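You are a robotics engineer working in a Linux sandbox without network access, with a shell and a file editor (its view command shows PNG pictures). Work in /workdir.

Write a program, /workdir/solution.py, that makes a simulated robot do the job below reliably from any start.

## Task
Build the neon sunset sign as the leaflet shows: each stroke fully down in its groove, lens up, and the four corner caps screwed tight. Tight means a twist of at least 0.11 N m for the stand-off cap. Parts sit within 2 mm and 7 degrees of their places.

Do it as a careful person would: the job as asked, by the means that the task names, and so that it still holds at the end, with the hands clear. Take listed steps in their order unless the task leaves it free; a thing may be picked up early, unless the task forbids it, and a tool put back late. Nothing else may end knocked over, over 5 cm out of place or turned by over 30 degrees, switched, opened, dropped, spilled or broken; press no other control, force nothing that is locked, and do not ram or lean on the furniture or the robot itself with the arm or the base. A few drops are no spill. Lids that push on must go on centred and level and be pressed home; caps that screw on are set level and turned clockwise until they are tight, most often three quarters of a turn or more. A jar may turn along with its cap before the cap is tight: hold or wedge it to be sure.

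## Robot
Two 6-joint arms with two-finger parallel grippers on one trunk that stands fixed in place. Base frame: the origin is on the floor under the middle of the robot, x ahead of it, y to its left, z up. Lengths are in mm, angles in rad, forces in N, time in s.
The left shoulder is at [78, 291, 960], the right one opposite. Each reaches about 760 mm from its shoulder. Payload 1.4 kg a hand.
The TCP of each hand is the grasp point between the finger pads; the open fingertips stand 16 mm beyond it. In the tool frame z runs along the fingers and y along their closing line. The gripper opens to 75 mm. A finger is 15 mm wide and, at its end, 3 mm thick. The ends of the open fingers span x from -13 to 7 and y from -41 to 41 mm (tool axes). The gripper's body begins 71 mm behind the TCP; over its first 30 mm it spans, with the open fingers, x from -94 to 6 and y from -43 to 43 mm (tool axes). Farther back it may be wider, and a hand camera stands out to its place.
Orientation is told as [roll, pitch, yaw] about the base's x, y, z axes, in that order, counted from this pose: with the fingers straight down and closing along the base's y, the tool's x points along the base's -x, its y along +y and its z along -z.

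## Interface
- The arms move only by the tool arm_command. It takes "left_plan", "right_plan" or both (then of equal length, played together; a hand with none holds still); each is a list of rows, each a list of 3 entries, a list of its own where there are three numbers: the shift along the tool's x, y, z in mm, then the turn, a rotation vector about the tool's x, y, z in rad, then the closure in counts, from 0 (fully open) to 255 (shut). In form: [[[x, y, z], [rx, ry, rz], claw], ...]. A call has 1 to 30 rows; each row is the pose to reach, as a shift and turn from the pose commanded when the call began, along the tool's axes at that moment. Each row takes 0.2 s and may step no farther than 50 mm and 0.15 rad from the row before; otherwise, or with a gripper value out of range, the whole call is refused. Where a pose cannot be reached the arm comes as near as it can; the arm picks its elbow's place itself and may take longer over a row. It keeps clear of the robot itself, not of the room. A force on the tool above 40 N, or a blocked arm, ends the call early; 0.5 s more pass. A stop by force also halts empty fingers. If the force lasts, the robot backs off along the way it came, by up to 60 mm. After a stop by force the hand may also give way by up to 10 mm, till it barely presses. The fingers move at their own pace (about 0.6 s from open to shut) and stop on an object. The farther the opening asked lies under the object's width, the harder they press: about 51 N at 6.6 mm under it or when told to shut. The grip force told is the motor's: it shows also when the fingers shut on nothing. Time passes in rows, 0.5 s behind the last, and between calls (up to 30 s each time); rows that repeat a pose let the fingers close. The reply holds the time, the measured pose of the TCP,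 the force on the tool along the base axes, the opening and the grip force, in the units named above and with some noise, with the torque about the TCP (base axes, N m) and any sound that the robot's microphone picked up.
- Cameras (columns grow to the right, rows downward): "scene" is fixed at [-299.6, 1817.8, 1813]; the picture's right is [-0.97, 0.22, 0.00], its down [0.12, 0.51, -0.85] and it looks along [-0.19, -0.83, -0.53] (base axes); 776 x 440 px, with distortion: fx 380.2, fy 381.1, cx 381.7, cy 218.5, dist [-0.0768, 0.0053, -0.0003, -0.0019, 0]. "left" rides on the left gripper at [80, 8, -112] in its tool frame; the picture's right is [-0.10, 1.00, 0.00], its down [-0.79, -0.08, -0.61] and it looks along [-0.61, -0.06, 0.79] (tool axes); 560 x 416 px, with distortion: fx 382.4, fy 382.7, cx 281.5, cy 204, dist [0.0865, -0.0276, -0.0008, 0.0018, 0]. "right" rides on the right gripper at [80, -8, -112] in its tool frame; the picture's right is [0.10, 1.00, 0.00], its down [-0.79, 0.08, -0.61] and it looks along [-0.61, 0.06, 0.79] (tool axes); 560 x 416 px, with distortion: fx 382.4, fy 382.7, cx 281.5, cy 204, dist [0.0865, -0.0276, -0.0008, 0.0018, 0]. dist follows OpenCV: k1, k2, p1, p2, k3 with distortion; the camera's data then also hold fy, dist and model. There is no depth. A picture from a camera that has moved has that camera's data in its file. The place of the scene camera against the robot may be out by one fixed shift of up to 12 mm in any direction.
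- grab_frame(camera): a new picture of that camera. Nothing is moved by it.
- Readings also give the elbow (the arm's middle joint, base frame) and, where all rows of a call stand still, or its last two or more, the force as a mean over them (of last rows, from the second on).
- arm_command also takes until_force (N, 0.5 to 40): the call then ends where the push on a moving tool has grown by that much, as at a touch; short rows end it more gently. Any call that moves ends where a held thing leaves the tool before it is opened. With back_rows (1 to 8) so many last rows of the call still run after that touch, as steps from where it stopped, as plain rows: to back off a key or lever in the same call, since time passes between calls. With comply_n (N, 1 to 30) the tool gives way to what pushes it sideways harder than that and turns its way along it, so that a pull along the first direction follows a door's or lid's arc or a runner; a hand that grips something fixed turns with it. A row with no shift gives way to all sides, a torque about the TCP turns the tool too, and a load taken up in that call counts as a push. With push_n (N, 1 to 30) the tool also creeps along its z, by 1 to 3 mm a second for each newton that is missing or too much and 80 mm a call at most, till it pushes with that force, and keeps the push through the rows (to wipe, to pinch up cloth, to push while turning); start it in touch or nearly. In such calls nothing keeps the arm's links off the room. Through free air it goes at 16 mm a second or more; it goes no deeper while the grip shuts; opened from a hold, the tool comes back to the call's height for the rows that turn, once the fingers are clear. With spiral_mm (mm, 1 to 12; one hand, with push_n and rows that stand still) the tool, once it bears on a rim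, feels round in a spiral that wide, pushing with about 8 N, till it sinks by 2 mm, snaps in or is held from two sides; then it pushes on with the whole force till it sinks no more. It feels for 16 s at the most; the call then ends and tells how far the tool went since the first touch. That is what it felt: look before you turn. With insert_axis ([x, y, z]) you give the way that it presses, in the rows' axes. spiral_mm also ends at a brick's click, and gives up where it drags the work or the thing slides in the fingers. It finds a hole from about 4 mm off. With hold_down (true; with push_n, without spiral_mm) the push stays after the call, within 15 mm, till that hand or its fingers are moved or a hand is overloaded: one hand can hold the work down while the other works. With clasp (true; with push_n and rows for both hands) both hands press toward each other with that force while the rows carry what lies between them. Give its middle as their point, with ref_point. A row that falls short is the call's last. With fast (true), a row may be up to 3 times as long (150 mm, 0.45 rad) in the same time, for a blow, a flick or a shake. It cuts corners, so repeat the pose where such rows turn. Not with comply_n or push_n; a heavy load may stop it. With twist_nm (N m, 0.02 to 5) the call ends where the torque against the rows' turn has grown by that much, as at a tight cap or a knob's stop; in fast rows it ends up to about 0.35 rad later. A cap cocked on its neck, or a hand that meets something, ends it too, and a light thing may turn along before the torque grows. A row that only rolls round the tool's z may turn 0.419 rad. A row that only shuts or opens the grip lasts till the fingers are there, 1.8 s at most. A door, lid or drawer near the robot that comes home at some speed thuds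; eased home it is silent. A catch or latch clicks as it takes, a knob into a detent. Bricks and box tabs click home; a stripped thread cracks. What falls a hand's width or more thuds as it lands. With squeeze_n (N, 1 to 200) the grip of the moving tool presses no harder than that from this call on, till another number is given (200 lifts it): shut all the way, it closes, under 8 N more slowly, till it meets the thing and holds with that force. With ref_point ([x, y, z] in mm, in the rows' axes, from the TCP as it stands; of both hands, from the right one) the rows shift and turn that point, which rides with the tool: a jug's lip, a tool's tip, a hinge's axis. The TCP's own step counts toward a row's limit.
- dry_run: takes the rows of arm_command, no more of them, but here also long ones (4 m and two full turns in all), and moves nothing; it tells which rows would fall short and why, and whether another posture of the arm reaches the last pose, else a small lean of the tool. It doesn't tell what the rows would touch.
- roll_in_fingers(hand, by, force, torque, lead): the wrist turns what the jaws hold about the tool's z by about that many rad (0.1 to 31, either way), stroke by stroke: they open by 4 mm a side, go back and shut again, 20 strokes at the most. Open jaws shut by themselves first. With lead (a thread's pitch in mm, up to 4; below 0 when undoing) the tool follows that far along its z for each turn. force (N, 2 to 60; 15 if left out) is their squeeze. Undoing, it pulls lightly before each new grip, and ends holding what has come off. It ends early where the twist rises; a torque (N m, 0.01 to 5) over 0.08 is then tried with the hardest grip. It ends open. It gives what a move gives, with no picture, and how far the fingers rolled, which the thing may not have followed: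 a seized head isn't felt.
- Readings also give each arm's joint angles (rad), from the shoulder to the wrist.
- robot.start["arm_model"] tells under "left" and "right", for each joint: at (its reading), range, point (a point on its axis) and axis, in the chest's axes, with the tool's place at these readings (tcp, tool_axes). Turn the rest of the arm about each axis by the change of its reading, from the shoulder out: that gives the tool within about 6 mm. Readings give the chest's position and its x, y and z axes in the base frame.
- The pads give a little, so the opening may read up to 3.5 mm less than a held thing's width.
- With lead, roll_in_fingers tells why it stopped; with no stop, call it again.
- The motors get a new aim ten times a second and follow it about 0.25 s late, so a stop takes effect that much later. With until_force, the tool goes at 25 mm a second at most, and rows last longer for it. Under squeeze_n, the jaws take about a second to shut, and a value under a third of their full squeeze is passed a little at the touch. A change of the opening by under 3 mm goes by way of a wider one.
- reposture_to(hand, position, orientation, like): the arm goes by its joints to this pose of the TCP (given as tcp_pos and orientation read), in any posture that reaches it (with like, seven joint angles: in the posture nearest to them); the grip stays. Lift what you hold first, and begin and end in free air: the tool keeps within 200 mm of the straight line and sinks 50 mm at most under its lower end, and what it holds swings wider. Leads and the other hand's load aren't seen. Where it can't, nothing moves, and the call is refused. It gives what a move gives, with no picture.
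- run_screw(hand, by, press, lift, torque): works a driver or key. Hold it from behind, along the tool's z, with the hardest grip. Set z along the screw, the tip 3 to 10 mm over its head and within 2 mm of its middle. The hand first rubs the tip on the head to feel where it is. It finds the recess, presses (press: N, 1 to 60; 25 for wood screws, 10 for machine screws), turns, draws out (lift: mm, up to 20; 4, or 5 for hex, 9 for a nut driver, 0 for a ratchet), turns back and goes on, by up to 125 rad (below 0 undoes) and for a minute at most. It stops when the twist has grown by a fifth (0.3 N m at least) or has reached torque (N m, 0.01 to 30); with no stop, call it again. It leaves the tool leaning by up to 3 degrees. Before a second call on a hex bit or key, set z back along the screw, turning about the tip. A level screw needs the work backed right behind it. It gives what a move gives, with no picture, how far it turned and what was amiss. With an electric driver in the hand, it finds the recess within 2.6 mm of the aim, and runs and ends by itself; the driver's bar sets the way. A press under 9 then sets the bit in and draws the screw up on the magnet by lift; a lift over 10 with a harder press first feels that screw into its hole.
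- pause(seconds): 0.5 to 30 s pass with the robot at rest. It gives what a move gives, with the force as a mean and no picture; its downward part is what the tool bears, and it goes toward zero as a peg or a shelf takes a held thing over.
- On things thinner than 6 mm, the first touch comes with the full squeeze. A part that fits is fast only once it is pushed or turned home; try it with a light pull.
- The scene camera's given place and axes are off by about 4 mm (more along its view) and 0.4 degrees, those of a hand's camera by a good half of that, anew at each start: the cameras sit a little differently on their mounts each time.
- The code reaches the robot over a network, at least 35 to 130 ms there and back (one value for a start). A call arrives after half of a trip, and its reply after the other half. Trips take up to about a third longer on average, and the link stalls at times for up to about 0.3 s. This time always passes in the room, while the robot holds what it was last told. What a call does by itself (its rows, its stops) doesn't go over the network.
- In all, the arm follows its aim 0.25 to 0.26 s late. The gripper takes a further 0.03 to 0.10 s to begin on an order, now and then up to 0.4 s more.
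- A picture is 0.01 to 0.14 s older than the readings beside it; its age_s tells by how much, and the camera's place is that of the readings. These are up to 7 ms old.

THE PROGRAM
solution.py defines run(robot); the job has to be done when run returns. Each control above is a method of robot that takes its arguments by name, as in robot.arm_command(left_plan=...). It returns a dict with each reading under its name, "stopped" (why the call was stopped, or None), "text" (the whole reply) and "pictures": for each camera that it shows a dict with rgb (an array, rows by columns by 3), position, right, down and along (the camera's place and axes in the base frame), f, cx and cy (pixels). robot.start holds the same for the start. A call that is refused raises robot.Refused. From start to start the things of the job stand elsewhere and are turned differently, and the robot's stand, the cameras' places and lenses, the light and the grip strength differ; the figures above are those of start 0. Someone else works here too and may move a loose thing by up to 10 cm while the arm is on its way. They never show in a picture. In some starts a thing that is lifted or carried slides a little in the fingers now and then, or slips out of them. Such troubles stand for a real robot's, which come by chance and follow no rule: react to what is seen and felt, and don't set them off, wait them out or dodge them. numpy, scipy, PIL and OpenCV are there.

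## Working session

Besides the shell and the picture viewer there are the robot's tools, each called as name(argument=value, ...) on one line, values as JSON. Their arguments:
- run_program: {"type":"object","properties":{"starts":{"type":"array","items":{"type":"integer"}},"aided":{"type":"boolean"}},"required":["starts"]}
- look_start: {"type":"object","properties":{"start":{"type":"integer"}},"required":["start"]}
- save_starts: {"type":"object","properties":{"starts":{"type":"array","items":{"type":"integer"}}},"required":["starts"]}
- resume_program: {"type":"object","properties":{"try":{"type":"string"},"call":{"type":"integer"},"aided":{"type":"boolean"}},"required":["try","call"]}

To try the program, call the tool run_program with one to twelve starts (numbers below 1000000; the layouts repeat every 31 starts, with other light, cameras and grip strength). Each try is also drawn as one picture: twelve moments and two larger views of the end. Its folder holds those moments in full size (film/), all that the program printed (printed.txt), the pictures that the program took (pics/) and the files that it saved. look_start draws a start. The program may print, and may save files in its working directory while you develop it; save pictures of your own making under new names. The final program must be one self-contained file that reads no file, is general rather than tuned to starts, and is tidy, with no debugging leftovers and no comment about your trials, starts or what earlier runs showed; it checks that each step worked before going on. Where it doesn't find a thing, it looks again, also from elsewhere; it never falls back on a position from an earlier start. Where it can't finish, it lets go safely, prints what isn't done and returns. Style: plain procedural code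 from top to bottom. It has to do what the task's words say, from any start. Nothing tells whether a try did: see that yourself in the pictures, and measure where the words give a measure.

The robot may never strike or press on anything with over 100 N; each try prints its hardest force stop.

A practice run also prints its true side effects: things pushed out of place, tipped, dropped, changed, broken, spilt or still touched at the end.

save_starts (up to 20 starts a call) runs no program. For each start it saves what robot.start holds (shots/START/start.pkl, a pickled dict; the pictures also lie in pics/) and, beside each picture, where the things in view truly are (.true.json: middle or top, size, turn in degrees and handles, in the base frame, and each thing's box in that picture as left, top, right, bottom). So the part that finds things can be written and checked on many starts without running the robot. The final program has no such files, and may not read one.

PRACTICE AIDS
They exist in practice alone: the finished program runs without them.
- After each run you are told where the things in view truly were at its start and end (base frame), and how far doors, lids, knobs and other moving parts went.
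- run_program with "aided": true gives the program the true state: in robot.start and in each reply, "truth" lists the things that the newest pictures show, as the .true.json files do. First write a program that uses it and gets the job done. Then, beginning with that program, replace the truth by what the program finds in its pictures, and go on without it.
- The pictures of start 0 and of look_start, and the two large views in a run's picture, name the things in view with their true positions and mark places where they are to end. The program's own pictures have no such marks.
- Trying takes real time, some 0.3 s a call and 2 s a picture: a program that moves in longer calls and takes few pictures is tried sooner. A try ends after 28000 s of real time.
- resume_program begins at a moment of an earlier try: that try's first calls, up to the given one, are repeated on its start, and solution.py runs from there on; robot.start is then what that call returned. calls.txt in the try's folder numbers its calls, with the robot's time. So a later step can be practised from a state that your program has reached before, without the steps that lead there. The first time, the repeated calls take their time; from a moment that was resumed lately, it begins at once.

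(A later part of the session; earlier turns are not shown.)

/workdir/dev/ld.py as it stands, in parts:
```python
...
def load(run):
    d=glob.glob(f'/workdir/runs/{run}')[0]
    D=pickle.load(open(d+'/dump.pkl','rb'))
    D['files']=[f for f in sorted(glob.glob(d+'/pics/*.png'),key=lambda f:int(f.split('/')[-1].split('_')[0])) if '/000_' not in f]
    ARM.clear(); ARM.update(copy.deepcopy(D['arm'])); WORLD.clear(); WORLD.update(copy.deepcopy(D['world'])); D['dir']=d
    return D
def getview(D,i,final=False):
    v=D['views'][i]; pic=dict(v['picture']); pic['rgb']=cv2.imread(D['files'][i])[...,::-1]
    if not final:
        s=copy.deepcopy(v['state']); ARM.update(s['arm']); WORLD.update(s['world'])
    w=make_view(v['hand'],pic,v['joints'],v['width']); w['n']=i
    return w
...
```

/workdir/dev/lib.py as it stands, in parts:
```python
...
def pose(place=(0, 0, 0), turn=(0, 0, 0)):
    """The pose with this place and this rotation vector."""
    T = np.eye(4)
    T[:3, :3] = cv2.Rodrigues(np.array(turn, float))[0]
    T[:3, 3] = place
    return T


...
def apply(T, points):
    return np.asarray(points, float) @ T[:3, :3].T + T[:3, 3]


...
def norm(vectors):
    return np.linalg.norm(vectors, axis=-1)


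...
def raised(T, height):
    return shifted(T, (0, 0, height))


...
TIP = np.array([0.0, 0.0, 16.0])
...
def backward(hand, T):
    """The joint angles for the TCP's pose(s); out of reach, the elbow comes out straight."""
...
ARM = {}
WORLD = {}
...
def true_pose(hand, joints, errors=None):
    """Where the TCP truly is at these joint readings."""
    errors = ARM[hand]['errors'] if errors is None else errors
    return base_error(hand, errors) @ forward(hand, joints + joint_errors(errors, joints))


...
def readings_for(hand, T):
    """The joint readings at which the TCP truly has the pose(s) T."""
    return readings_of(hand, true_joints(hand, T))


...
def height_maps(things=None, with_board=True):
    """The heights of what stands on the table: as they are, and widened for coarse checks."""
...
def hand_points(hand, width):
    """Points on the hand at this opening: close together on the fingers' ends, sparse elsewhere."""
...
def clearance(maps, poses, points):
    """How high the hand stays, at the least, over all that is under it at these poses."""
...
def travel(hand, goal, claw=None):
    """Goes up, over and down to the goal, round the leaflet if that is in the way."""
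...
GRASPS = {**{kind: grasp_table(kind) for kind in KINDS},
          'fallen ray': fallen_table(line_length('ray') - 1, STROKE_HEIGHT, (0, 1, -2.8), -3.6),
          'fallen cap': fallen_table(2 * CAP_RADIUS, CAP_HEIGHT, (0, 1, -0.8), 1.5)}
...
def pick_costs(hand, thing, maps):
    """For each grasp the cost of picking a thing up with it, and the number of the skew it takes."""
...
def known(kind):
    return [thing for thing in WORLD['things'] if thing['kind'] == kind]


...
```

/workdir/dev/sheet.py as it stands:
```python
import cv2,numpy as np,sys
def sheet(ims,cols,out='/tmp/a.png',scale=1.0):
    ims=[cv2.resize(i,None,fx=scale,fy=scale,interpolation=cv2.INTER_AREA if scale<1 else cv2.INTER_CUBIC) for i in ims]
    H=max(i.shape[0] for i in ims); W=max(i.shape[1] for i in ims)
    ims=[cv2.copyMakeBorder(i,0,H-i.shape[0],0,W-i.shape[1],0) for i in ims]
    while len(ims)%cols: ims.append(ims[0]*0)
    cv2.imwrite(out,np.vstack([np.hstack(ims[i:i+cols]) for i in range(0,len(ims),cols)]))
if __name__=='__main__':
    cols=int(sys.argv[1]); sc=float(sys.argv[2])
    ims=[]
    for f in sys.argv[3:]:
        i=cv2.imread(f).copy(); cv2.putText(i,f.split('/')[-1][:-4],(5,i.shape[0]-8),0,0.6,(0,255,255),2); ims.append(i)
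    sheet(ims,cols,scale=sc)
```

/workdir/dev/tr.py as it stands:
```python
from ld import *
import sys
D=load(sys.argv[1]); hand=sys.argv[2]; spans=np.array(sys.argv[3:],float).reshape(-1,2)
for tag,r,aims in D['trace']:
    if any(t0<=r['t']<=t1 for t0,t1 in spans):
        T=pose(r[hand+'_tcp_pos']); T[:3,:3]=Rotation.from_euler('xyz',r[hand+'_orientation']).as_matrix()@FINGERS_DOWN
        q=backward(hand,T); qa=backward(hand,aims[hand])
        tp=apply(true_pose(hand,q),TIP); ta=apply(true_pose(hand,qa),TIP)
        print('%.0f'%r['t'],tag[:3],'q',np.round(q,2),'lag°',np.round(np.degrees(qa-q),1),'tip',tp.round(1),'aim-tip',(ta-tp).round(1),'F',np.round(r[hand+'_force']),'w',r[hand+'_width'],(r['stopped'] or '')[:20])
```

```bash
cd /workdir/runs; sed -n 325,336p 029_start32/log.txt | cut -c1-150; echo; sed -n 287,302p 029_start33/log.txt | cut -c1-150; cd ../dev; python3 tr.py 029_start32 right 712 728 | cut -c1-200;  python3 tr.py 029_start33 right 604 622 | cut -c1-200; python3 - <<'E'
from ld import *
D=load('029_start57'); v=getview(D,80)
rows=[]
class R:
    def arm_command(s,**k):
        A=rows[-1] if rows else A0
        base=A
        for r in k['left_plan']: rows.append(base@pose(r[0],r[1]))
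        raise StopIteration
WORLD['robot']=R(); A0=ARM['left']['aim'].copy()
jib=known('jib')[0]; maps=height_maps(); c,sk=pick_costs('left',jib,maps)
G=GRASPS['jib']['pose']; g=min(range(len(G)),key=lambda g: norm(apply(jib['pose']@G[g],TIP)[:2]-[553,244])+20*norm(readings_for('left',raised(jib['pose']@G[g],40))-[-.15,.76,1.66,.46,.74,-1.02]))
try: travel('left',raised(jib['pose']@G[g],40),190)
except StopIteration: pass
for T in [A0]+rows:
    q=backward('left',T); P=true_pose('left',q); print(q.round(2),apply(P,TIP).round(),'clear %.0f'%clearance(maps,P,hand_points('left',20)))
E
```

```text
[698 c409 v96] GROOVE 6 hull
[698 c409 v96] PLAN hull ('right', 3.3, [589.0, -206.0, 740.0], 'tilt', 16, 'skew', 0, '')
[704 c411 v96]   calm [-6.75, -1.62, -7.1] 0.52
[706 c413 v97]   take_in hull [('hull', [606.0, -207.0, 740.0], 0.73), ('hull', [606.0, -207.0, 740.0], 0.74)]
[706 c413 v97] PLAN hull ('right', 4.4, [606.0, -207.0, 740.0], 'tilt', 24, 'skew', 0, '')
[717 c416 v97]   calm [0.25, -0.79, -0.5] 0.93
[718 c418 v98]   refit hull [-5.59, -1.92, 0.12] -1.56 13 0.12 1.36
[718 c418 v98]   take_in hull [('hull', [591.0, -203.0, 740.0], 0.62)]
[718 c418 v98] PLAN hull ('right', 3.6, [591.0, -203.0, 740.0], 'tilt', 16, 'skew', 0, '')
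[725 c420 v98] TEXT stopped in row 7 (right hand): the force on the tool passed its limit at 40 N (the readings are from after the stop); the commande
[725 c420 v98] STOPPED stopped in row 7 (right hand): the force on the tool passed its limit at 40 N (the readings are from after the stop); the comma
[726 c421 v98]   calm [-3.39, 0.08, -4.22] 0.56

[602 c352 v97]   calm [-2.15, -0.12, -2.35] 0.71
[604 c354 v98]   refit ray [-9.69, -2.63, 0.57] -0.65 49 0.98 0.28
[604 c354 v98]   settle [-6.79, -2.5, -14.67] [0.07, -0.99, -0.49] [3.0, 0.0, 10.0]
[607 c356 v98]   settle [-1.01, -0.68, -2.64] [0.21, 0.2, -0.18] [2.0, -1.0, 7.0]
[607 c357 v99]   refit ray [-5.86, -0.36, 0.06] 0.68 46 0.92 0.34
[607 c357 v99] PLAN ray ('right', 2.3, [665.0, -331.0, 741.0], 'tilt', 29, 'skew', 0, '')
[611 c359 v99]   calm [-1.41, 0.23, -0.67] 0.58
[612 c361 v100]   refit ray [10.47, 0.15, 0.08] 0.56 35 0.7 0.7
[612 c361 v100]   settle [10.93, -0.24, -22.57] [-0.23, 0.16, 0.82] [0.0, -0.0, 2.0]
[614 c362 v100] TEXT stopped in row 6 (right hand): the force on the tool passed its limit at 40 N (the readings are from after the stop); the command
[614 c362 v100] STOPPED stopped in row 6 (right hand): the force on the tool passed its limit at 40 N (the readings are from after the stop); the comm
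[615 c363 v100]   calm [-4.68, 0.41, -3.93] 0.55
[616 c365 v101]   take_in ray []
[616 c365 v101] SEARCH ray [675.92, -331.17, 740.72]
[619 c368 v101] TEXT stopped in row 2 (right hand): the force on the tool passed its limit at 40 N (the readings are from after the stop); the command
[619 c368 v101] STOPPED stopped in row 2 (right hand): the force on the tool passed its limit at 40 N (the readings are from after the stop); the comm
715 dri q [ 0.47  1.12  0.93  0.86  1.94 -1.98] lag° [ 0.   0.4  0.2 -0.3  0.1 -0.2] tip [ 609.3 -165.2  791.9] aim-tip [-0.9 -0.4 -4.5] F [-8. -5.  1.] w 18.8 
724 dri q [0.21 1.2  0.5  1.25 1.52 0.37] lag° [-0.1  1.6 -1.4  1.9 -0.1  0.2] tip [ 554.7 -189.9  822. ] aim-tip [-6.4 -1.7 -6.9] F [1. 1. 0.] w 18.8 
725 dri q [0.14 1.27 0.56 1.22 1.41 1.  ] lag° [-4.4  0.4  0.6 -2.1 -7.3 38.9] tip [ 556.8 -184.6  780.2] aim-tip [ 40.7 -10.1   6.5] F [10.  2.  0.] w 18.8 stopped in row 7 (ri
606 dri q [-0.09  1.16  0.88  0.44  1.28 -0.49] lag° [-0.1 -0.7  0.  -0.  -0.3  0.2] tip [ 666.9 -332.6  766.7] aim-tip [ 2.1 -0.7  6.9] F [ 4. -0. -1.] w 19.2 
610 dri q [-0.08  1.25  0.58  0.74  1.32 -0.5 ] lag° [ 0.   0.9 -2.4  2.   0.1 -0.3] tip [ 660.8 -333.6  786.6] aim-tip [-0.9 -0.1  1.9] F [-8.  2. -1.] w 19.2 
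614 dri q [-0.08  1.31  0.58  0.77  1.32 -0.51] lag° [ 0.1  9.8 -9.9  8.4  0.2 -0.4] tip [ 642.3 -330.9  749. ] aim-tip [-27.9   2.5 -48.8] F [ 4. -1. -1.] w 19.2 stopped in row 6 (ri
617 dri q [-0.08  1.19  0.55  0.95  1.32 -0.51] lag° [-0.1  2.8 -4.4  0.6 -0.1 -0.1] tip [ 628.2 -329.4  820.3] aim-tip [ 8.2 -1.2 -4.3] F [-13.   2.  -3.] w 19.2 
618 anc q [-0.08  1.22  0.61  0.95  1.32 -0.51] lag° [-0.   0.6 -7.7  0.6 -0.  -0.1] tip [ 608.1 -327.5  783. ] aim-tip [28.3 -3.1 33. ] F [-28.   3.  -4.] w 19.2 
619 dri q [-0.08  1.24  0.58  0.96  1.32 -0.51] lag° [  3.5 -13.3  13.9  -5.8  14.3  27.1] tip [ 609.5 -328.2  781.7] aim-tip [-7.9  8.6 54.1] F [ 7. -0. -1.] w 0.0 stopped in row 2 (ri
[0.03 1.41 0.47 0.5  1.69 0.12] [757. 262. 787.] clear 42
[0.03 1.3  0.57 0.5  1.69 0.12] [751. 262. 816.] clear 72
[0.02 1.25 0.66 0.52 1.6  0.01] [738. 264. 815.] clear 71
[ 0.    1.19  0.74  0.53  1.52 -0.09] [723. 265. 815.] clear 70
[-0.01  1.14  0.83  0.54  1.44 -0.19] [707. 266. 815.] clear 70
[-0.03  1.08  0.92  0.55  1.35 -0.3 ] [691. 265. 814.] clear 70
[-0.05  1.03  1.01  0.56  1.27 -0.4 ] [673. 265. 814.] clear 70
[-0.06  0.98  1.1   0.56  1.19 -0.51] [654. 263. 814.] clear 70
[-0.08  0.93  1.19  0.56  1.1  -0.61] [635. 261. 814.] clear 70
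[-0.09  0.88  1.29  0.56  1.02 -0.71] [615. 258. 814.] clear 71
[-0.11  0.83  1.38  0.56  0.94 -0.82] [595. 254. 815.] clear 71
[-0.13  0.78  1.48  0.55  0.85 -0.92] [574. 250. 815.] clear 62
[-0.14  0.74  1.57  0.54  0.77 -1.03] [553. 244. 816.] clear 68
[-0.14  0.76  1.58  0.51  0.77 -1.03] [553. 244. 805.] clear 58
[-0.14  0.78  1.59  0.48  0.77 -1.03] [553. 244. 795.] clear 47
[-0.14  0.8   1.6   0.46  0.77 -1.03] [553. 244. 789.] clear 42
```

```bash
cd /workdir/dev; ls; wc -l src/*; cat src/p4_motion.py
```

```text
ba.pkl
ba.py
base0.py
board0.py
bview.py
cam0.py
cov.py
d_main.py
fake.py
fitb.py
full.py
gerr.py
ins.py
kerr.py
kin0.py
layouts.pkl
ld.py
lib.py
lib_old.py
mk.sh
moved.py
mp.py
oracle.py
poses0.pkl
reach.py
rel.py
s_main.py
sheet.py
src
src_v1
src_v2
src_v3
src_v4
src_v5
src_v6
src_v7
src_v8
src_v9
t.py
t1.py
t10.py
t11.py
t12.py
t13.py
t14.py
t15.py
t16.py
t17.py
t18.py
t19.py
t2.py
t20.py
t21.py
t22.py
t23.py
t24.py
t3.py
t4.py
t5.py
t6.py
t7.py
t8.py
t9.py
tr.py
truths.pkl
undef.py
upd.py
votes.py
x_cap.py
x_first.py
x_ins.py
x_ins2.py
x_main.py
x_ring.py
x_servo.py
x_steep.py
x_survey.py
    32 src/dbg.py
   365 src/p1_geom.py
   270 src/p2_board.py
   274 src/p3_parts.py
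   170 src/p4_motion.py
   488 src/p5_plan.py
   125 src/p6_survey.py
   172 src/p7_a_look.py
   295 src/p7_b_handle.py
   187 src/p7_c_board.py
   156 src/p7_d_stroke.py
   161 src/p7_e_cap.py
    62 src/p8_main.py
  2757 total

# ---------------------------------------------------------------- moving

SHUT = 255
# With its elbow straighter than this an arm swings for a while after a move.
SWINGING_ELBOW = 1.3


def claw_for(width):
    return int(np.clip(round(SHUT * (1 - width / FULL_OPENING)), 0, SHUT))


def take_readings(reply):
    for hand in HANDS:
        T = pose(reply[hand + '_tcp_pos'])
        T[:3, :3] = Rotation.from_euler('xyz', reply[hand + '_orientation']).as_matrix() @ FINGERS_DOWN
        ARM[hand].update(read=T, joints=backward(hand, T), width=reply[hand + '_width'])
    WORLD['time'] = reply['t']  #DBG
    WORLD['reply'] = {k: v for k, v in reply.items() if k not in ('pictures', 'truth')}  #DBG


def tool(hand):
    """Where the TCP is."""
    return true_pose(hand, ARM[hand]['joints'])


def aim(hand):
    """Where the TCP was last told to be."""
    return true_pose(hand, backward(hand, ARM[hand]['aim']))


def within_a_row(A, B):
    step = inverse(A) @ B
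    return max(norm(step[:3, 3]) / 48, norm(turn_of(step)) / 0.14)


def drive(hand, path, claw=None, **options):
    """Plays a list of true poses; True where it ran to its end."""
    arm = ARM[hand]
    arm['claw'] = arm['claw'] if claw is None else claw
    aims, rows = [arm['aim']] + list(forward(hand, readings_for(hand, np.array(path)))), []
    for A, B in zip(aims, aims[1:]):
        count = max(1, math.ceil(within_a_row(A, B) / (3 if options.get('fast') else 1)))
        rows += [blend(A, B, (i + 1) / count) for i in range(count)]
    joints = backward(hand, np.array(aims))
    arm['swinging'] |= joints[-8:, 2].min() < SWINGING_ELBOW and np.ptp(joints, axis=0).max() > 0.012
    while rows:
        steps = [inverse(arm['aim']) @ T for T in rows[:30]]
        count = next((i for i, step in enumerate(steps) if norm(turn_of(step)) > 2.7), len(steps))
        plan = [[step[:3, 3].tolist(), turn_of(step).tolist(), arm['claw']] for step in steps[:count]]
        arm['aim'], rows = rows[count - 1], rows[count:]
        reply = WORLD['robot'].arm_command(**{hand + '_plan': plan}, **options)
        take_readings(reply)
        trace('drive', reply, plan)  #DBG
        arm['stop'] = reply['stopped'] or ''
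        if arm['stop'] or 'out of reach' in reply['text']:
            log('STOPPED', reply['stopped'])  #DBG
            arm.update(aim=arm['read'], adrift=True)
            return False
    return True


def calm(hand):
    """Waits till the arm has stopped swinging."""
    for seconds in (0.5, 0.8) * 3 if ARM[hand]['swinging'] else ():
        before = apply(tool(hand), TIP)
        take_readings(WORLD['robot'].pause(seconds=seconds))
        WORLD['calls'] += 1  #DBG
        log('  calm', apply(tool(hand), TIP) - before, ARM[hand]['joints'][2]) if norm(apply(tool(hand), TIP) - before) > 0.7 else 0  #DBG
        if norm(apply(tool(hand), TIP) - before) < 0.7:
            break
    ARM[hand]['swinging'] = False


def anchor(hand):
    """After a stop the arm's own aim isn't known; in free air this sets it anew."""
    arm, robot = ARM[hand], WORLD['robot']
    if arm['adrift']:
        angles = Rotation.from_matrix(arm['aim'][:3, :3] @ FINGERS_DOWN).as_euler('xyz')
        try:
            reply = robot.reposture_to(hand=hand, position=arm['aim'][:3, 3].tolist(), orientation=angles.tolist(),
                                       like=np.insert(arm['joints'], 2, 0).tolist())
        except robot.Refused:
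            log('REFUSED anchor')  #DBG
            return
        take_readings(reply)
        trace('anchor', reply, None)  #DBG
        arm['adrift'] = False


def set_grip(hand, width, **options):
    return drive(hand, [aim(hand)], claw_for(width), **options)


def unload(hand):
    """Takes all but a little of the push off the tool; slowly, or the arm would spring up."""
    start, now = aim(hand), tool(hand)
    end = pushing(hand, now, apply(now, TIP), (0, 0, -0.6), 0)
    drive(hand, [blend(start, end, share) for share in (0.22, 0.44, 0.62, 0.77, 0.88, 0.96, 1)])


def rise(hand, height):
    return drive(hand, [within_reach(hand, raised(tool(hand), share * height + 3)) for share in (0, 0.15, 0.4, 0.7, 1)])


def lag_of(hand):
    """How far the joints' aims lie beyond the joints."""
    return backward(hand, ARM[hand]['aim']) - ARM[hand]['joints']


def pushing(hand, T, point, force, lag):
    """The aim at which the soft arm, with its tool held at the pose T, pushes with a force at a point."""
    joints = readings_for(hand, T)
    local = inverse(true_pose(hand, joints)) @ [*point, 1]
    levers = (true_pose(hand, joints + 0.001 * np.eye(6)) @ local)[:, :3] - point
    joints = joints + lag + levers @ force / JOINT_STIFFNESS
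    joints[2] = max(joints[2], STRAIGHTEST_ELBOW)
    return true_pose(hand, np.clip(joints, JOINT_LOW + 0.01, JOINT_HIGH - 0.01))


def miss_of(hand, goal):
    """How far the fingertips are from their place at the goal, and the turn that is left."""
    now = tool(hand)
    return apply(goal, TIP) - apply(now, TIP), turn_of(goal @ inverse(now))


def settle(hand, goal, level, height, turn=0.02, tries=6):
    """Creeps up to a pose until it is within these distances of it, sideways and in height."""
    for attempt in range(tries + 1):
        calm(hand)
        shift, twist = miss_of(hand, goal)
        log('  settle', shift, np.degrees(twist), (aim(hand) - tool(hand))[:3, 3].round())  #DBG
        beside = norm(shift[:2]) > level or norm(twist) > turn
        there, held_up = not beside and abs(shift[2]) < height, norm((aim(hand) - tool(hand))[:3, 3]) > 22
        if there or attempt == tries or attempt and held_up:
            return there
        # Small corrections to the side would upset the height, through the joints' friction.
        end = goal if beside or norm(shift) > 8 else raised(tool(hand), shift[2])
        start, end = aim(hand), pushing(hand, end, end[:3, 3], np.zeros(3), lag_of(hand))
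        shares = (0.1, 0.3, 0.52, 0.72, 0.87, 0.96, 1) if norm(shift) > 8 else (0.5, 0.85, 1)
        if not drive(hand, [blend(start, end, share) for share in shares]):
            return False


def look(hand):
    """A new view from this hand's camera."""
    calm(hand)
    reply = WORLD['robot'].grab_frame(camera=hand)
    view = make_view(hand, reply['pictures'][hand], ARM[hand]['joints'], ARM[hand]['width'])
    WORLD['truth'] = reply.get('truth')  #DBG
    keep_view(view, reply['pictures'][hand])  #DBG
    return view


def swing(hand, start, end):
    """Poses along the joints' own way from start to end, nowhere lower than the straight line."""
    first, last = readings_for(hand, start), readings_for(hand, end)
    fine = true_pose(hand, first + np.linspace(0, 1, 11)[:, None] * (last - first))
    count = math.ceil(10.5 * max(within_a_row(A, B) for A, B in zip(fine, fine[1:])) + 1e-6)
    shares = np.linspace(0, 1, count + 1)[1:]
    path = true_pose(hand, first + shares[:, None] * (last - first))
    path[:, 2, 3] = np.maximum(path[:, 2, 3], start[2, 3] + shares * (end[2, 3] - start[2, 3]))
    return list(path)


def eased(path):
    """The same way, with its speed run up and down over a second, in which an arm's swing cancels out."""
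    last = len(path) - 1
    marks = np.convolve(np.pad(np.arange(last + 1.0), 4, 'edge'), np.ones(5), 'valid')[1:] / 5
    return [blend(path[int(mark)], path[min(int(mark) + 1, last)], mark % 1) for mark in marks]
```

```bash
cd /workdir/dev; cat src/p5_plan.py
```

```text
# ---------------------------------------------------------------- the map of the table

MAP_ORIGIN, MAP_CELL, MAP_SHAPE = np.array([100.0, -800.0]), 2.0, (800, 450)
MAP_POINTS = np.dstack([*np.meshgrid(MAP_ORIGIN[0] + MAP_CELL * np.arange(MAP_SHAPE[1]),
                                     MAP_ORIGIN[1] + MAP_CELL * np.arange(MAP_SHAPE[0])),
                        np.full(MAP_SHAPE, TABLE_Z)])
LEAFLET_HEIGHT, LEAFLET_SLOPE, LEAFLET_DEPTH, CLUTTER_HEIGHT = 265.0, 2.0, 200.0, 45.0
# On the map the arms' plate is higher than it is, since a camera right over it would see nothing.
PLATE = np.float32(np.where((MAP_POINTS[..., 0] < PLATE_FRONT - 40) & (np.abs(MAP_POINTS[..., 1]) < PLATE_HALF_WIDTH),
                            PLATE_TOP + 48, TABLE_Z))


def cells_of(points):
    return (points[..., :2] - MAP_ORIGIN) / MAP_CELL


def disc(radius):
    size = 2 * round(radius / MAP_CELL) + 1
    return cv2.getStructuringElement(cv2.MORPH_ELLIPSE, (size, size))


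def board_footprint(board, margin=0.0):
    mask = np.zeros(MAP_SHAPE, np.uint8)
    corners = (BOARD_HALF + margin) * np.sign(STUDS)
    fill_hull(mask, cells_of(apply(board, np.c_[corners, np.zeros(4)])))
    return mask


def map_table(views):
    """Finds the table's top and what stands on it for good: the leaflet and other clutter."""
    seen, wood, white = np.zeros((3,) + MAP_SHAPE, np.float32)
    for view in views:
        eye, pixels = view['camera'][:3, 3], project(view, MAP_POINTS)
        shown = at_pixels(view['free'], pixels) & (norm(MAP_POINTS[..., :2] - eye[:2]) < 2.2 * (eye[2] - TABLE_Z))
        shown &= (MAP_POINTS - eye) @ view['camera'][:3, 2] > 0
        seen += shown
        # The floor comes near the wood in colour, but is redder.
        redness = log_ratios(view['smooth'])[0] - log_ratios(ARM[view['hand']]['wood'])[0]
        wood += shown & at_pixels(colour_mask(view, 'wood') & (redness < 0.2), pixels)
        white += shown & at_pixels(colour_mask(view, 'white'), pixels)
    _, labels = cv2.connectedComponents(cv2.morphologyEx(np.uint8(wood > seen / 2), cv2.MORPH_OPEN, disc(12)))
    areas, table = np.bincount(labels.ravel()), np.zeros(MAP_SHAPE, np.uint8)
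    fill_hull(table, np.argwhere((labels > 0) & (areas[labels] > 0.1 * areas[1:].max(initial=0)))[:, ::-1])
    hidden = np.uint8((seen > 0) & (wood == 0) & (MAP_POINTS[..., 0] > PLATE_FRONT + 50))
    hidden &= 1 - board_footprint(WORLD['board'], 10)
    hidden = cv2.morphologyEx(cv2.morphologyEx(hidden, cv2.MORPH_CLOSE, disc(3)) & table, cv2.MORPH_OPEN, disc(18))
    heights = np.float32(CLUTTER_HEIGHT * hidden)
    count, labels = cv2.connectedComponents(hidden)
    for label in range(1, count):
        patch = labels == label
        if white[patch].sum() > 0.3 * seen[patch].sum() and patch.any(1).sum() * MAP_CELL > 150:
            behind = MAP_CELL * (np.arange(MAP_SHAPE[1]) - patch.argmax(1)[:, None])
            page = patch.any(1)[:, None] & (behind >= 0) & (behind < LEAFLET_DEPTH)
            heights[page] = np.minimum(20 + LEAFLET_SLOPE * behind[page], LEAFLET_HEIGHT)
    WORLD['fixtures'] = np.maximum(PLATE, TABLE_Z + cv2.dilate(heights, disc(4)))
    WORLD['table'] = table
    WORLD['unseen'] = np.uint8(seen == 0) & table


def draw_thing(heights, kind, T):
    points = apply(T, MESHES[kind])
    corners, top = np.int32(np.rint(cells_of(points) * 16)), float(points[..., 2].max())
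    for near, far in zip(corners, corners[1:]):
        cv2.fillConvexPoly(heights, cv2.convexHull(np.vstack([near, far])), top, shift=4)


def draw_board(heights):
    board = WORLD['board']
    np.maximum(heights, BOARD_Z * board_footprint(board, 1), out=heights)
    for groove in WORLD['filled']:
        draw_thing(heights, GROOVES[groove][0], board @ seat_of(groove))
    for stud, place in enumerate(STUDS):
        radius, top = (CAP_RADIUS, CAP_HEIGHT + 4) if stud in WORLD['capped'] else (STUD_RADIUS, STUD_HEIGHT)
        cell = np.rint(cells_of(apply(board, [*place, 0]))).astype(int)
        cv2.circle(heights, cell.tolist(), round(radius / MAP_CELL), BOARD_Z + top, -1)


def things_but(*left_out):
    return [thing for thing in WORLD['things'] if not any(thing is other for other in left_out)]


def height_maps(things=None, with_board=True):
    """The heights of what stands on the table: as they are, and widened for coarse checks."""
    heights = WORLD['fixtures'].copy()
    if with_board:
        draw_board(heights)
    for thing in WORLD['things'] if things is None else things:
        draw_thing(heights, thing['kind'], thing['pose'])
    return heights, cv2.dilate(heights, disc(8))


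def box_points(low, high, spacing):
    """Points on the surface of a box."""
    runs = [np.linspace(a, b, max(2, math.ceil((b - a) / spacing) + 1)) for a, b in zip(low, high)]
    grid = np.stack(np.meshgrid(*runs, indexing='ij'), -1).reshape(-1, 3)
    return grid[(np.isclose(grid, low) | np.isclose(grid, high)).any(1)]


def hand_points(hand, width):
    """Points on the hand at this opening: close together on the fingers' ends, sparse elsewhere."""
    def sections(levels, spacing):
        points = []
        for z in levels:
            front, back, thick = (np.interp(-z, -FINGER[:, 0], FINGER[:, k]) for k in (1, 2, 3))
            points += [(x, side * (width / 2 + y), z) for x in np.linspace(back, front, int((front - back) / spacing) + 2)
                       for y in (0, thick + 1) for side in (1, -1)]
        return np.array(points)

    y = 8 * SIDE[hand]
    return sections((16, 12, 7, 1, -6), 5), np.vstack([
        sections((-25, -45, -65), 25), box_points((-94, -50, -105), (8, 50, -71), 25),
        box_points((-80, -36, -200), (-8, 36, -130), 36), box_points((75, y - 13, -134), (100, y + 13, -108), 13),
        [(30, y, -110), (55, y, -112)]])


def clearance(maps, poses, points):
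    """How high the hand stays, at the least, over all that is under it at these poses."""
    gaps = []
    for heights, cloud, margin in zip(maps, points, (0, 4)):
        places = cloud @ np.swapaxes(poses[..., :3, :3], -1, -2) + poses[..., None, :3, 3]
        cells = np.rint(cells_of(places)).astype(int)
        under = heights[np.clip(cells[..., 1], 0, MAP_SHAPE[0] - 1), np.clip(cells[..., 0], 0, MAP_SHAPE[1] - 1)]
        gaps.append((places[..., 2] - under).min(-1) - margin)
    return np.minimum(*gaps)


# ---------------------------------------------------------------- getting about

CARRY_Z = 816.0


def within_reach(hand, T):
    """The pose T, drawn toward the shoulder and leant as far as is needed to reach it."""
    inward = unit((SHOULDER[hand] - T[:3, 3]) * [1, 1, 0])
    for _ in range(20):
        if min(true_joints(hand, T)[2], readings_for(hand, T)[2]) > 0.43:
            break
        T = shifted(T, 6 * inward)
    joints = readings_for(hand, T)
    allowed = np.clip(joints, JOINT_LOW + 0.03, JOINT_HIGH - 0.03)
    return T if np.array_equal(joints, allowed) else true_pose(hand, allowed)


def aloft(hand, T, level=CARRY_Z):
    """The pose T with the fingertips raised to at least this level."""
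    return within_reach(hand, raised(T, max(0.0, level - apply(T, TIP)[2])))


def drawn_in(hand, T, distance):
    outward = (T[:3, 3] - SHOULDER[hand]) * [1, 1, 0]
    return shifted(T, -unit(outward) * np.clip(norm(outward) - 330, 0, distance))


def travel(hand, goal, claw=None):
    """Goes up, over and down to the goal, round the leaflet if that is in the way."""
    maps, (fine, coarse), held = height_maps(), hand_points(hand, 40), ARM[hand]['held']
    if held:
        fine = np.vstack([fine, apply(held['grip'], MESHES[held['kind']][::2, ::5].reshape(-1, 3))])
    wide = cv2.dilate(maps[1], disc(18))
    start, end = aloft(hand, aim(hand)), aloft(hand, goal)
    if ARM[hand]['adrift'] or claw not in (None, ARM[hand]['claw']) and apply(tool(hand), TIP)[2] < BOARD_Z:
        drive(hand, [start])
        anchor(hand)
    ways = []
    for back, lift in ((0, 0), (0, 30), (60, 0), (130, 10), (220, 30)):
        stops = [start] + [within_reach(hand, raised(drawn_in(hand, T, back), lift)) for T in (start, end)
                           if back or lift] + [end]
        path = np.array([start] + [T for A, B in zip(stops, stops[1:]) for T in swing(hand, A, B)])
        path = np.array([within_reach(hand, T) for T in path])
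        poses = np.concatenate([path, (path[1:] + path[:-1]) / 2])
        risk = (np.clip(12 - clearance((wide, wide), poses, (fine, coarse)), 0, 30).sum()
                + 20 * np.clip(8 - clearance(maps, poses, (fine, coarse)), 0, 30).sum())
        ways.append((risk + 15 * len(ways), len(ways), list(path)))
        if min(ways)[0] < 15 * len(ways):
            break
    path = min(ways)[2]
    if readings_for(hand, goal)[2] < SWINGING_ELBOW:
        path = path[:1] + eased(path)
    return drive(hand, path + [blend(end, goal, share) for share in (0.4, 0.8, 1)], claw)


def mirrored_pose(hand, x, y, z, heading, tilt):
    """A pose of the left hand, with its angles in degrees, or its mirror image for the right hand."""
    return tool_pose((x, y * SIDE[hand], z), math.radians(heading) * SIDE[hand], math.radians(tilt))


def park(hand):
    rest = mirrored_pose(hand, 232, 380, 930, 25, 5)
    return norm((tool(hand) - rest)[:3, 3]) < 30 or travel(hand, rest)


def view_pose(hand, point, distance, roll=0, tilt=0, side=0, maps=None):
    """A pose from which the camera sees this point well, or None; angles are in degrees."""
    heading = math.atan2(point[1] - SHOULDER[hand][1], point[0] - SHOULDER[hand][0])
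    for lean in np.radians(tilt + np.array([0, 10, -10, 20, -20, 30])):
        T = pose(turn=(0, 0, heading)) @ pose(turn=(0, -lean, 0)) @ pose(turn=(math.radians(side), 0, 0))
        T[:3, :3] = T[:3, :3] @ pose(turn=(0, 0, math.radians(roll)))[:3, :3] @ FINGERS_DOWN
        sight = T[:3, :3] @ [-math.sin(0.45), 0, math.cos(0.45)]
        T = shifted(T, np.array(point) - sight * distance - T[:3, :3] @ MOUNT[hand][:3, 3])
        if ease(hand, T) > 0.03 and clearance(maps or height_maps(), T, hand_points(hand, 40)) > 15:
            return T
    return None


# ---------------------------------------------------------------- grasps

TILTS = np.radians([-32, -24, -16, -8, 0, 8, 15, 22, 29, 35, 41, 46, 50])
GRIP_HEIGHT = 5.2
PICK_ROOM, RELEASE_ROOM = 11.0, 6.0
# Closing jaws turn a stroke that lies askew between them: degrees, added opening and cost.
SKEWS = [(0, 0, 0), (22, 10, 2.0), (-22, 10, 2.0), (42, 22, 4.0), (-42, 22, 4.0)]


def hold_at(place, yaw, tilt, past=0.0):
    """The TCP's pose for holding a thing whose foot is at this place; leaning fingers may reach past it."""
    tip = (past * math.sin(tilt), 0, GRIP_HEIGHT + 5.5 * abs(math.sin(tilt)))
    return tool_pose(apply(flat_pose(*place, yaw), tip), yaw, tilt)


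def grasp_table(kind):
    """All grasps of an upright thing: the TCP's poses in its frame, their places, widths and costs."""
    if kind == 'cap':
        holds = [((0, 0), yaw, 2 * CAP_RADIUS, 0) for yaw in np.radians(np.arange(0, 180, 15))]
    else:
        length = line_length(kind)
        distances = length / 2 + 6 * np.arange(-int((length / 2 - 7) / 6), int((length / 2 - 7) / 6) + 1)
        places, tangents = along_line(kind, distances)
        bends = norm(along_line(kind, distances + 6)[1] - along_line(kind, distances - 6)[1])
        off_middle = norm(places - MESHES[kind][:, 5, :2].mean(0))
        holds = [(place, math.atan2(tangent[1], tangent[0]), 8.0, off / 25 + bend)
                 for place, tangent, bend, off in zip(places, tangents, bends, off_middle - off_middle.min()) if bend < 0.38]
        if kind == 'ray':
            holds.append(((0, 0), math.pi / 2, length - 1, 1.0))
    # A cap that is caught short of its middle would be squeezed out.
    past = 5.0 if kind == 'cap' else 0.0
    grasps = [(hold_at((*place, 0), yaw + flip, tilt, past), (*place, 0), width, cost + ((tilt - 0.1) / 0.55) ** 2)
              for place, yaw, width, cost in holds for flip in (0, math.pi) for tilt in TILTS]
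    return dict(zip(('pose', 'place', 'width', 'cost'), map(np.array, zip(*grasps))))


def fallen_table(width, length, place, height):
    """The grasps of a fallen thing, across its width or from foot to top, with the costs of turning it upright from each."""
    turning = {(1, -32): 0.0, (1, -28): 1.5, (-1, 46): 2.0, (-1, 50): 2.5}
    grasps = [(hold_at(place, side * math.pi / 2, math.radians(tilt)), width, tilt, turning.get((side, tilt), np.inf))
              for side in (1, -1) for tilt in (-28, *np.rint(np.degrees(TILTS)))]
    grasps += [(hold_at((0, 0, height), yaw, tilt), length, math.degrees(tilt), np.inf) for yaw in (0, math.pi) for tilt in TILTS]
    poses, widths, tilts, righting = map(np.array, zip(*grasps))
    return {'pose': poses, 'place': np.zeros((len(poses), 3)), 'width': widths, 'righting': righting,
            'cost': (tilts / 45) ** 2 + 2 * (widths < width)}


GRASPS = {**{kind: grasp_table(kind) for kind in KINDS},
          'fallen ray': fallen_table(line_length('ray') - 1, STROKE_HEIGHT, (0, 1, -2.8), -3.6),
          'fallen cap': fallen_table(2 * CAP_RADIUS, CAP_HEIGHT, (0, 1, -0.8), 1.5)}


def reach_costs(hand, poses):
    """How awkward these poses are for an arm; inf where it can't reach them."""
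    slack = ease(hand, poses)
    return np.where(slack > 0, 0.12 / (np.maximum(slack, 0) + 0.05), np.inf)


def pose_costs(hand, poses, openings, maps):
    """The costs of having the hand at these poses with these openings; inf where it can't be."""
    costs = reach_costs(hand, poses)
    for opening in np.unique(openings):
        chosen = np.isfinite(costs) & (openings == opening)
        if chosen.any():
            fits = clearance(maps, poses[chosen], hand_points(hand, opening)) > 1
            roomy = clearance(maps, poses[chosen], hand_points(hand, opening + 6)) > 1
            costs[chosen] += np.where(fits, 0.6 * ~roomy, np.inf)
    return costs


def new_thing(kind, T, askew=False):
    """A loose thing; one that may not stand level is askew, and troubles mark grasps that failed."""
    return {'kind': kind, 'pose': T, 'askew': askew, 'moves': 0,
            'troubles': {hand: np.zeros(len(GRASPS[kind]['cost'])) for hand in HANDS}}


def blame(thing, hand, grasp):
    """Makes a grasp, and those like it, less likely to be chosen again."""
    axes = GRASPS[thing['kind']]['pose'][:, :3, :3]
    thing['troubles'][hand] += 1.5 * np.exp(-((axes - axes[grasp]) ** 2).sum((1, 2)) / 0.3)
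    thing['troubles'][hand][grasp] += 1.5


def skewed(kind, grasp, degrees):
    return turned(GRASPS[kind]['pose'][grasp], (0, 0, math.radians(degrees)), GRASPS[kind]['place'][grasp])


def pick_costs(hand, thing, maps):
    """For each grasp the cost of picking a thing up with it, and the number of the skew it takes."""
    table, costs = GRASPS[thing['kind']], []
    for degrees, wider, extra in SKEWS:
        holds = np.array([skewed(thing['kind'], grasp, degrees) for grasp in range(len(table['pose']))])
        costs.append(extra + table['cost'] + thing['troubles'][hand] + np.where((table['width'] > 8) & (degrees != 0), np.inf, 0)
                     + pose_costs(hand, thing['pose'] @ holds, table['width'] + PICK_ROOM + wider, maps))
        if np.isfinite(costs[0]).any():
            break
    return np.min(costs, 0), np.argmin(costs, 0)


# ---------------------------------------------------------------- ways into the grooves

# A stroke goes in with one corner of an end first: its pitch and roll for that, and their cost.
LEAD_TILTS = [(math.radians(9), math.radians(14), 0.0), (math.radians(6), math.radians(7), 1.5)]
FOOT_HALF_WIDTH = PROFILE[0, 0]


def leads_of(kind):
    """The ends that can go in first, as frames with x out of the stroke, each with the side that dips."""
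    line, leads = MESHES[kind][:, 5, :2], []
    for end, before in ((0, 1), (-1, -2)):
        frame = flat_pose(*line[end], 0, math.atan2(*(line[end] - line[before])[::-1]))
        rest = apply(inverse(frame), MESHES[kind][:, 5] * [1, 1, 0])
        leads += [{'frame': frame, 'side': side} for side in (1, -1)
                  if (-rest @ [0.16, 0.25 * side, 0] >= 0.11 * norm(rest) - 0.01).all()]
    return leads


LEADS = {kind: leads_of(kind) for kind in LINES}


def led_in(way, place, share=1.0, yaw=0.0):
    """A stroke's pose on its way into a groove, with its lead at a place counted from the groove's mouth."""
    turn = share * np.array([-way['side'] * way['roll'], way['pitch'], 0])
    lift = GROOVE_DEPTH + FOOT_HALF_WIDTH * abs(turn[0])
    return (WORLD['board'] @ way['seat'] @ way['frame'] @ pose(np.add(place, (0, 0, lift)), (0, 0, yaw))
            @ pose(turn=turn) @ inverse(way['frame']))


def ways_into(groove):
    kind, seat = GROOVES[groove][0], seat_of(groove)
    seats = [seat, seat @ pose(turn=(0, 0, math.pi))] if kind in REVERSIBLE else [seat]
    return [dict(lead, seat=seat, pitch=pitch, roll=roll, cost=cost)
            for seat in seats for lead in LEADS[kind] for pitch, roll, cost in LEAD_TILTS]


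def pressing_costs(hand, poses, openings, maps):
    """As pose_costs; an arm that is nearly straight has no feeling, and a camera that is low has no view."""
    lowness = np.arccos(-(poses @ MOUNT[hand])[..., 2, 2])
    return (pose_costs(hand, poses, openings, maps) + 12 * np.maximum(1.0 - readings_for(hand, poses)[..., 2], 0)
            + 12 * np.maximum(lowness - 1.2, 0))


def way_costs(hand, groove, grasps, maps):
    """The costs of each way into a groove (rows) with each of these grasps (columns)."""
    table, costs = GRASPS[GROOVES[groove][0]], []
    holds, widths = table['pose'][grasps], table['width'][grasps]
    for way in ways_into(groove):
        level = pressing_costs(hand, led_in(way, (0, 0, -2), 0) @ holds, widths + RELEASE_ROOM, maps)
        tilted = pressing_costs(hand, led_in(way, (-3, 0, 0)) @ holds, widths + 4, maps)
        lever = norm((holds @ [*TIP, 1])[:, :2] - way['frame'][:2, 3])
        costs.append(way['cost'] + np.maximum(level, tilted) + lever / 40)
    return np.array(costs)


def groove_costs(hand, groove, maps):
    """For each grasp, the cost of setting a stroke into its groove with it."""
    return way_costs(hand, groove, slice(None), maps).min(0)


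# ---------------------------------------------------------------- ways onto the studs

CAP_OPENING = 2 * CAP_RADIUS + 8


def stud_place(stud):
    return apply(WORLD['board'], [*STUDS[stud], 0])


def turning_hold(stud, heading, tilt):
    return hold_at(stud_place(stud) + [0, 0, 0.8], heading, tilt)


def turning_way(hands, stud, maps):
    """The hand, tilt, middle heading and sweep that turn a stud's cap with the arm bent and at rest; or None."""
    ways = []
    for hand, tilt in product(hands, TILTS[TILTS >= 0]):
        yaws = math.atan2(*(stud_place(stud) - SHOULDER[hand])[1::-1]) + np.radians(np.arange(-120, 121, 4))
        poses = np.array([turning_hold(stud, yaw, tilt) for yaw in yaws])
        fine = (ease(hand, poses) > 0.04) & (clearance(maps, poses, hand_points(hand, CAP_OPENING)) > 1)
        joints = readings_for(hand, poses)
        for elbow, risk in ((1.0, 0), (0.85, 0.7), (0.72, 1.5), (0.5, 8)):
            edges = np.nonzero(np.diff(np.r_[0, fine & (joints[:, 2] > elbow), 0]))[0]
            for first, end in zip(edges[::2], edges[1::2]):
                spare = max(0, end - first - 37) // 2
                arc = slice(first + spare, end - spare)
                sweep, stir = np.ptp(yaws[arc]), np.abs(np.diff(joints[arc, :3], axis=0)).sum()
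                if sweep > 0.3:
                    ways.append({'hand': hand, 'tilt': tilt, 'middle': yaws[arc].mean(), 'sweep': sweep,
                                 'cost': (4 + 6 * stir) / sweep + risk})
    return min(ways, key=lambda way: way['cost'], default=None)


def heading_of(T):
    """The heading that a tool with a level closing line leans along."""
    return np.arctan2(-T[..., 0, 1], T[..., 1, 1])


def stud_costs(hand, stud, maps):
    """For each grasp, the cost of setting a cap onto a stud with it."""
    table, way = GRASPS['cap'], turning_way([hand], stud, maps)
    if way is None:
        return np.full(len(table['cost']), np.inf)
    caps = np.array([flat_pose(*stud_place(stud) + [0, 0, 5], way['middle'] - own) for own in heading_of(table['pose'])])
    return pressing_costs(hand, caps @ table['pose'], table['width'] + RELEASE_ROOM, maps) + 1


# ---------------------------------------------------------------- plans

def free_places(kind, maps, avoid=None):
    """Poses at which a thing can be set down on the open table, and how cramped each one is."""
    free = WORLD['table'] & (1 - WORLD['unseen']) & np.uint8(maps[0] <= TABLE_Z)
    room = MAP_CELL * cv2.distanceTransform(free if avoid is None else free & (1 - avoid), cv2.DIST_L2, 5)
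    spots = MAP_POINTS[::12, ::12][(room[::12, ::12] > 12) & (MAP_POINTS[::12, ::12, 0] > PLATE_FRONT + 80)]
    spots = spots[np.argsort(np.max([norm(spots - SHOULDER[hand]) for hand in HANDS], 0))][:260]
    poses = np.array([flat_pose(*spot, yaw) for spot in spots for yaw in np.radians(range(0, 360, 20))]).reshape(-1, 4, 4)
    outline = MESHES[kind][:, [1, 5, 9, 13] if kind.endswith('cap') else [1, 5, 9]].reshape(-1, 3)
    cells = np.rint(cells_of(outline @ np.swapaxes(poses[:, :3, :3], 1, 2) + poses[:, None, :3, 3])).astype(int)
    least = room[np.clip(cells[..., 1], 0, MAP_SHAPE[0] - 1), np.clip(cells[..., 0], 0, MAP_SHAPE[1] - 1)].min(1)
    return poses[least > 20], 25 / np.minimum(least[least > 20], 45)


def best_legs(kind, places, costs, maps=None):
    """For each place the cheapest of both hands' best grasps, in all and at each tilt: costs, hands and grasps."""
    table, legs = GRASPS[kind], []
    for hand in HANDS:
        order = np.argsort(costs[hand])
        for grasp in np.union1d(order[:12], order[np.unique(table['pose'][order, 2, 0].round(2), return_index=True)[1]]):
            if np.isfinite(costs[hand][grasp]):
                poses = places @ table['pose'][grasp]
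                there = (reach_costs(hand, poses) if maps is None else
                         pose_costs(hand, poses, np.full(len(poses), table['width'][grasp] + PICK_ROOM), maps))
                legs.append((costs[hand][grasp] + there, hand, grasp))
    if not legs:
        return np.full(len(places), np.inf), None, None
    totals, hands, grasps = map(np.array, zip(*legs))
    return totals.min(0), hands[totals.argmin(0)], grasps[totals.argmin(0)]


def any_grasp(kind):
    return {hand: GRASPS[kind]['cost'] for hand in HANDS}


def staging_plan(thing, first, second, avoid=None):
    """The best place on the table between a first and a second grasp, by their costs for each hand."""
    kind, maps = thing['kind'], height_maps(things_but(thing))
    places, cramped = free_places(kind, maps, avoid)
    if not len(places):
        return None
    rough = cramped + sum(best_legs(kind, places, costs)[0] for costs in (first, second))
    chosen = np.argsort(rough)[:300]
    there, hands, grasps = best_legs(kind, places[chosen], first, maps)
    onward = best_legs(kind, places[chosen], second, maps)[0]
    best = np.argmin(cramped[chosen] + there + onward)
    if not np.isfinite(there[best] + onward[best]):
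        return None
    return {'cost': there[best] + onward[best], 'onward': onward[best], 'hand': str(hands[best]),
            'grasp': grasps[best], 'place': places[chosen[best]]}


def plan_for(things, finish):
    """The next move for one of these things: to its goal, or to a place from where it can get there."""
    kind, maps, plans, picks = things[0]['kind'], height_maps(), [], []
    for thing in things:
        picks.append({hand: pick_costs(hand, thing, maps) for hand in HANDS})
        for hand, (costs, skews) in picks[-1].items():
            total = costs + finish[hand] + (np.inf if thing['askew'] else 0)
            plans.append({'cost': total.min(), 'thing': thing, 'hand': hand, 'grasp': total.argmin(),
                          'skew': skews[total.argmin()]})
    best = min(plans, key=lambda plan: plan['cost'])
    onward = {hand: finish[hand] + GRASPS[kind]['cost'] for hand in HANDS}
    least = min(costs.min() for costs in onward.values())
    if best['cost'] < least + 3.5 + 3 * best['thing']['moves']:
        return best
    staged = []
    for thing, pick in zip(things, picks):
        first = {hand: pick[hand][0] for hand in HANDS}
        plan = staging_plan(thing, first, onward)
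        # Where one place on the way isn't enough, any place will do from which the thing is easy to take.
        if plan is None and not np.isfinite(best['cost']) and np.isfinite(least) and thing['moves'] < 3:
            plan = staging_plan(thing, {hand: first[hand] + 20 for hand in HANDS}, any_grasp(kind))
        if plan and plan['onward'] < best['cost'] - 2:
            staged.append(dict(plan, thing=thing, skew=pick[plan['hand']][1][plan['grasp']]))
    return min(staged, key=lambda plan: plan['cost'], default=best if np.isfinite(best['cost']) else None)
```

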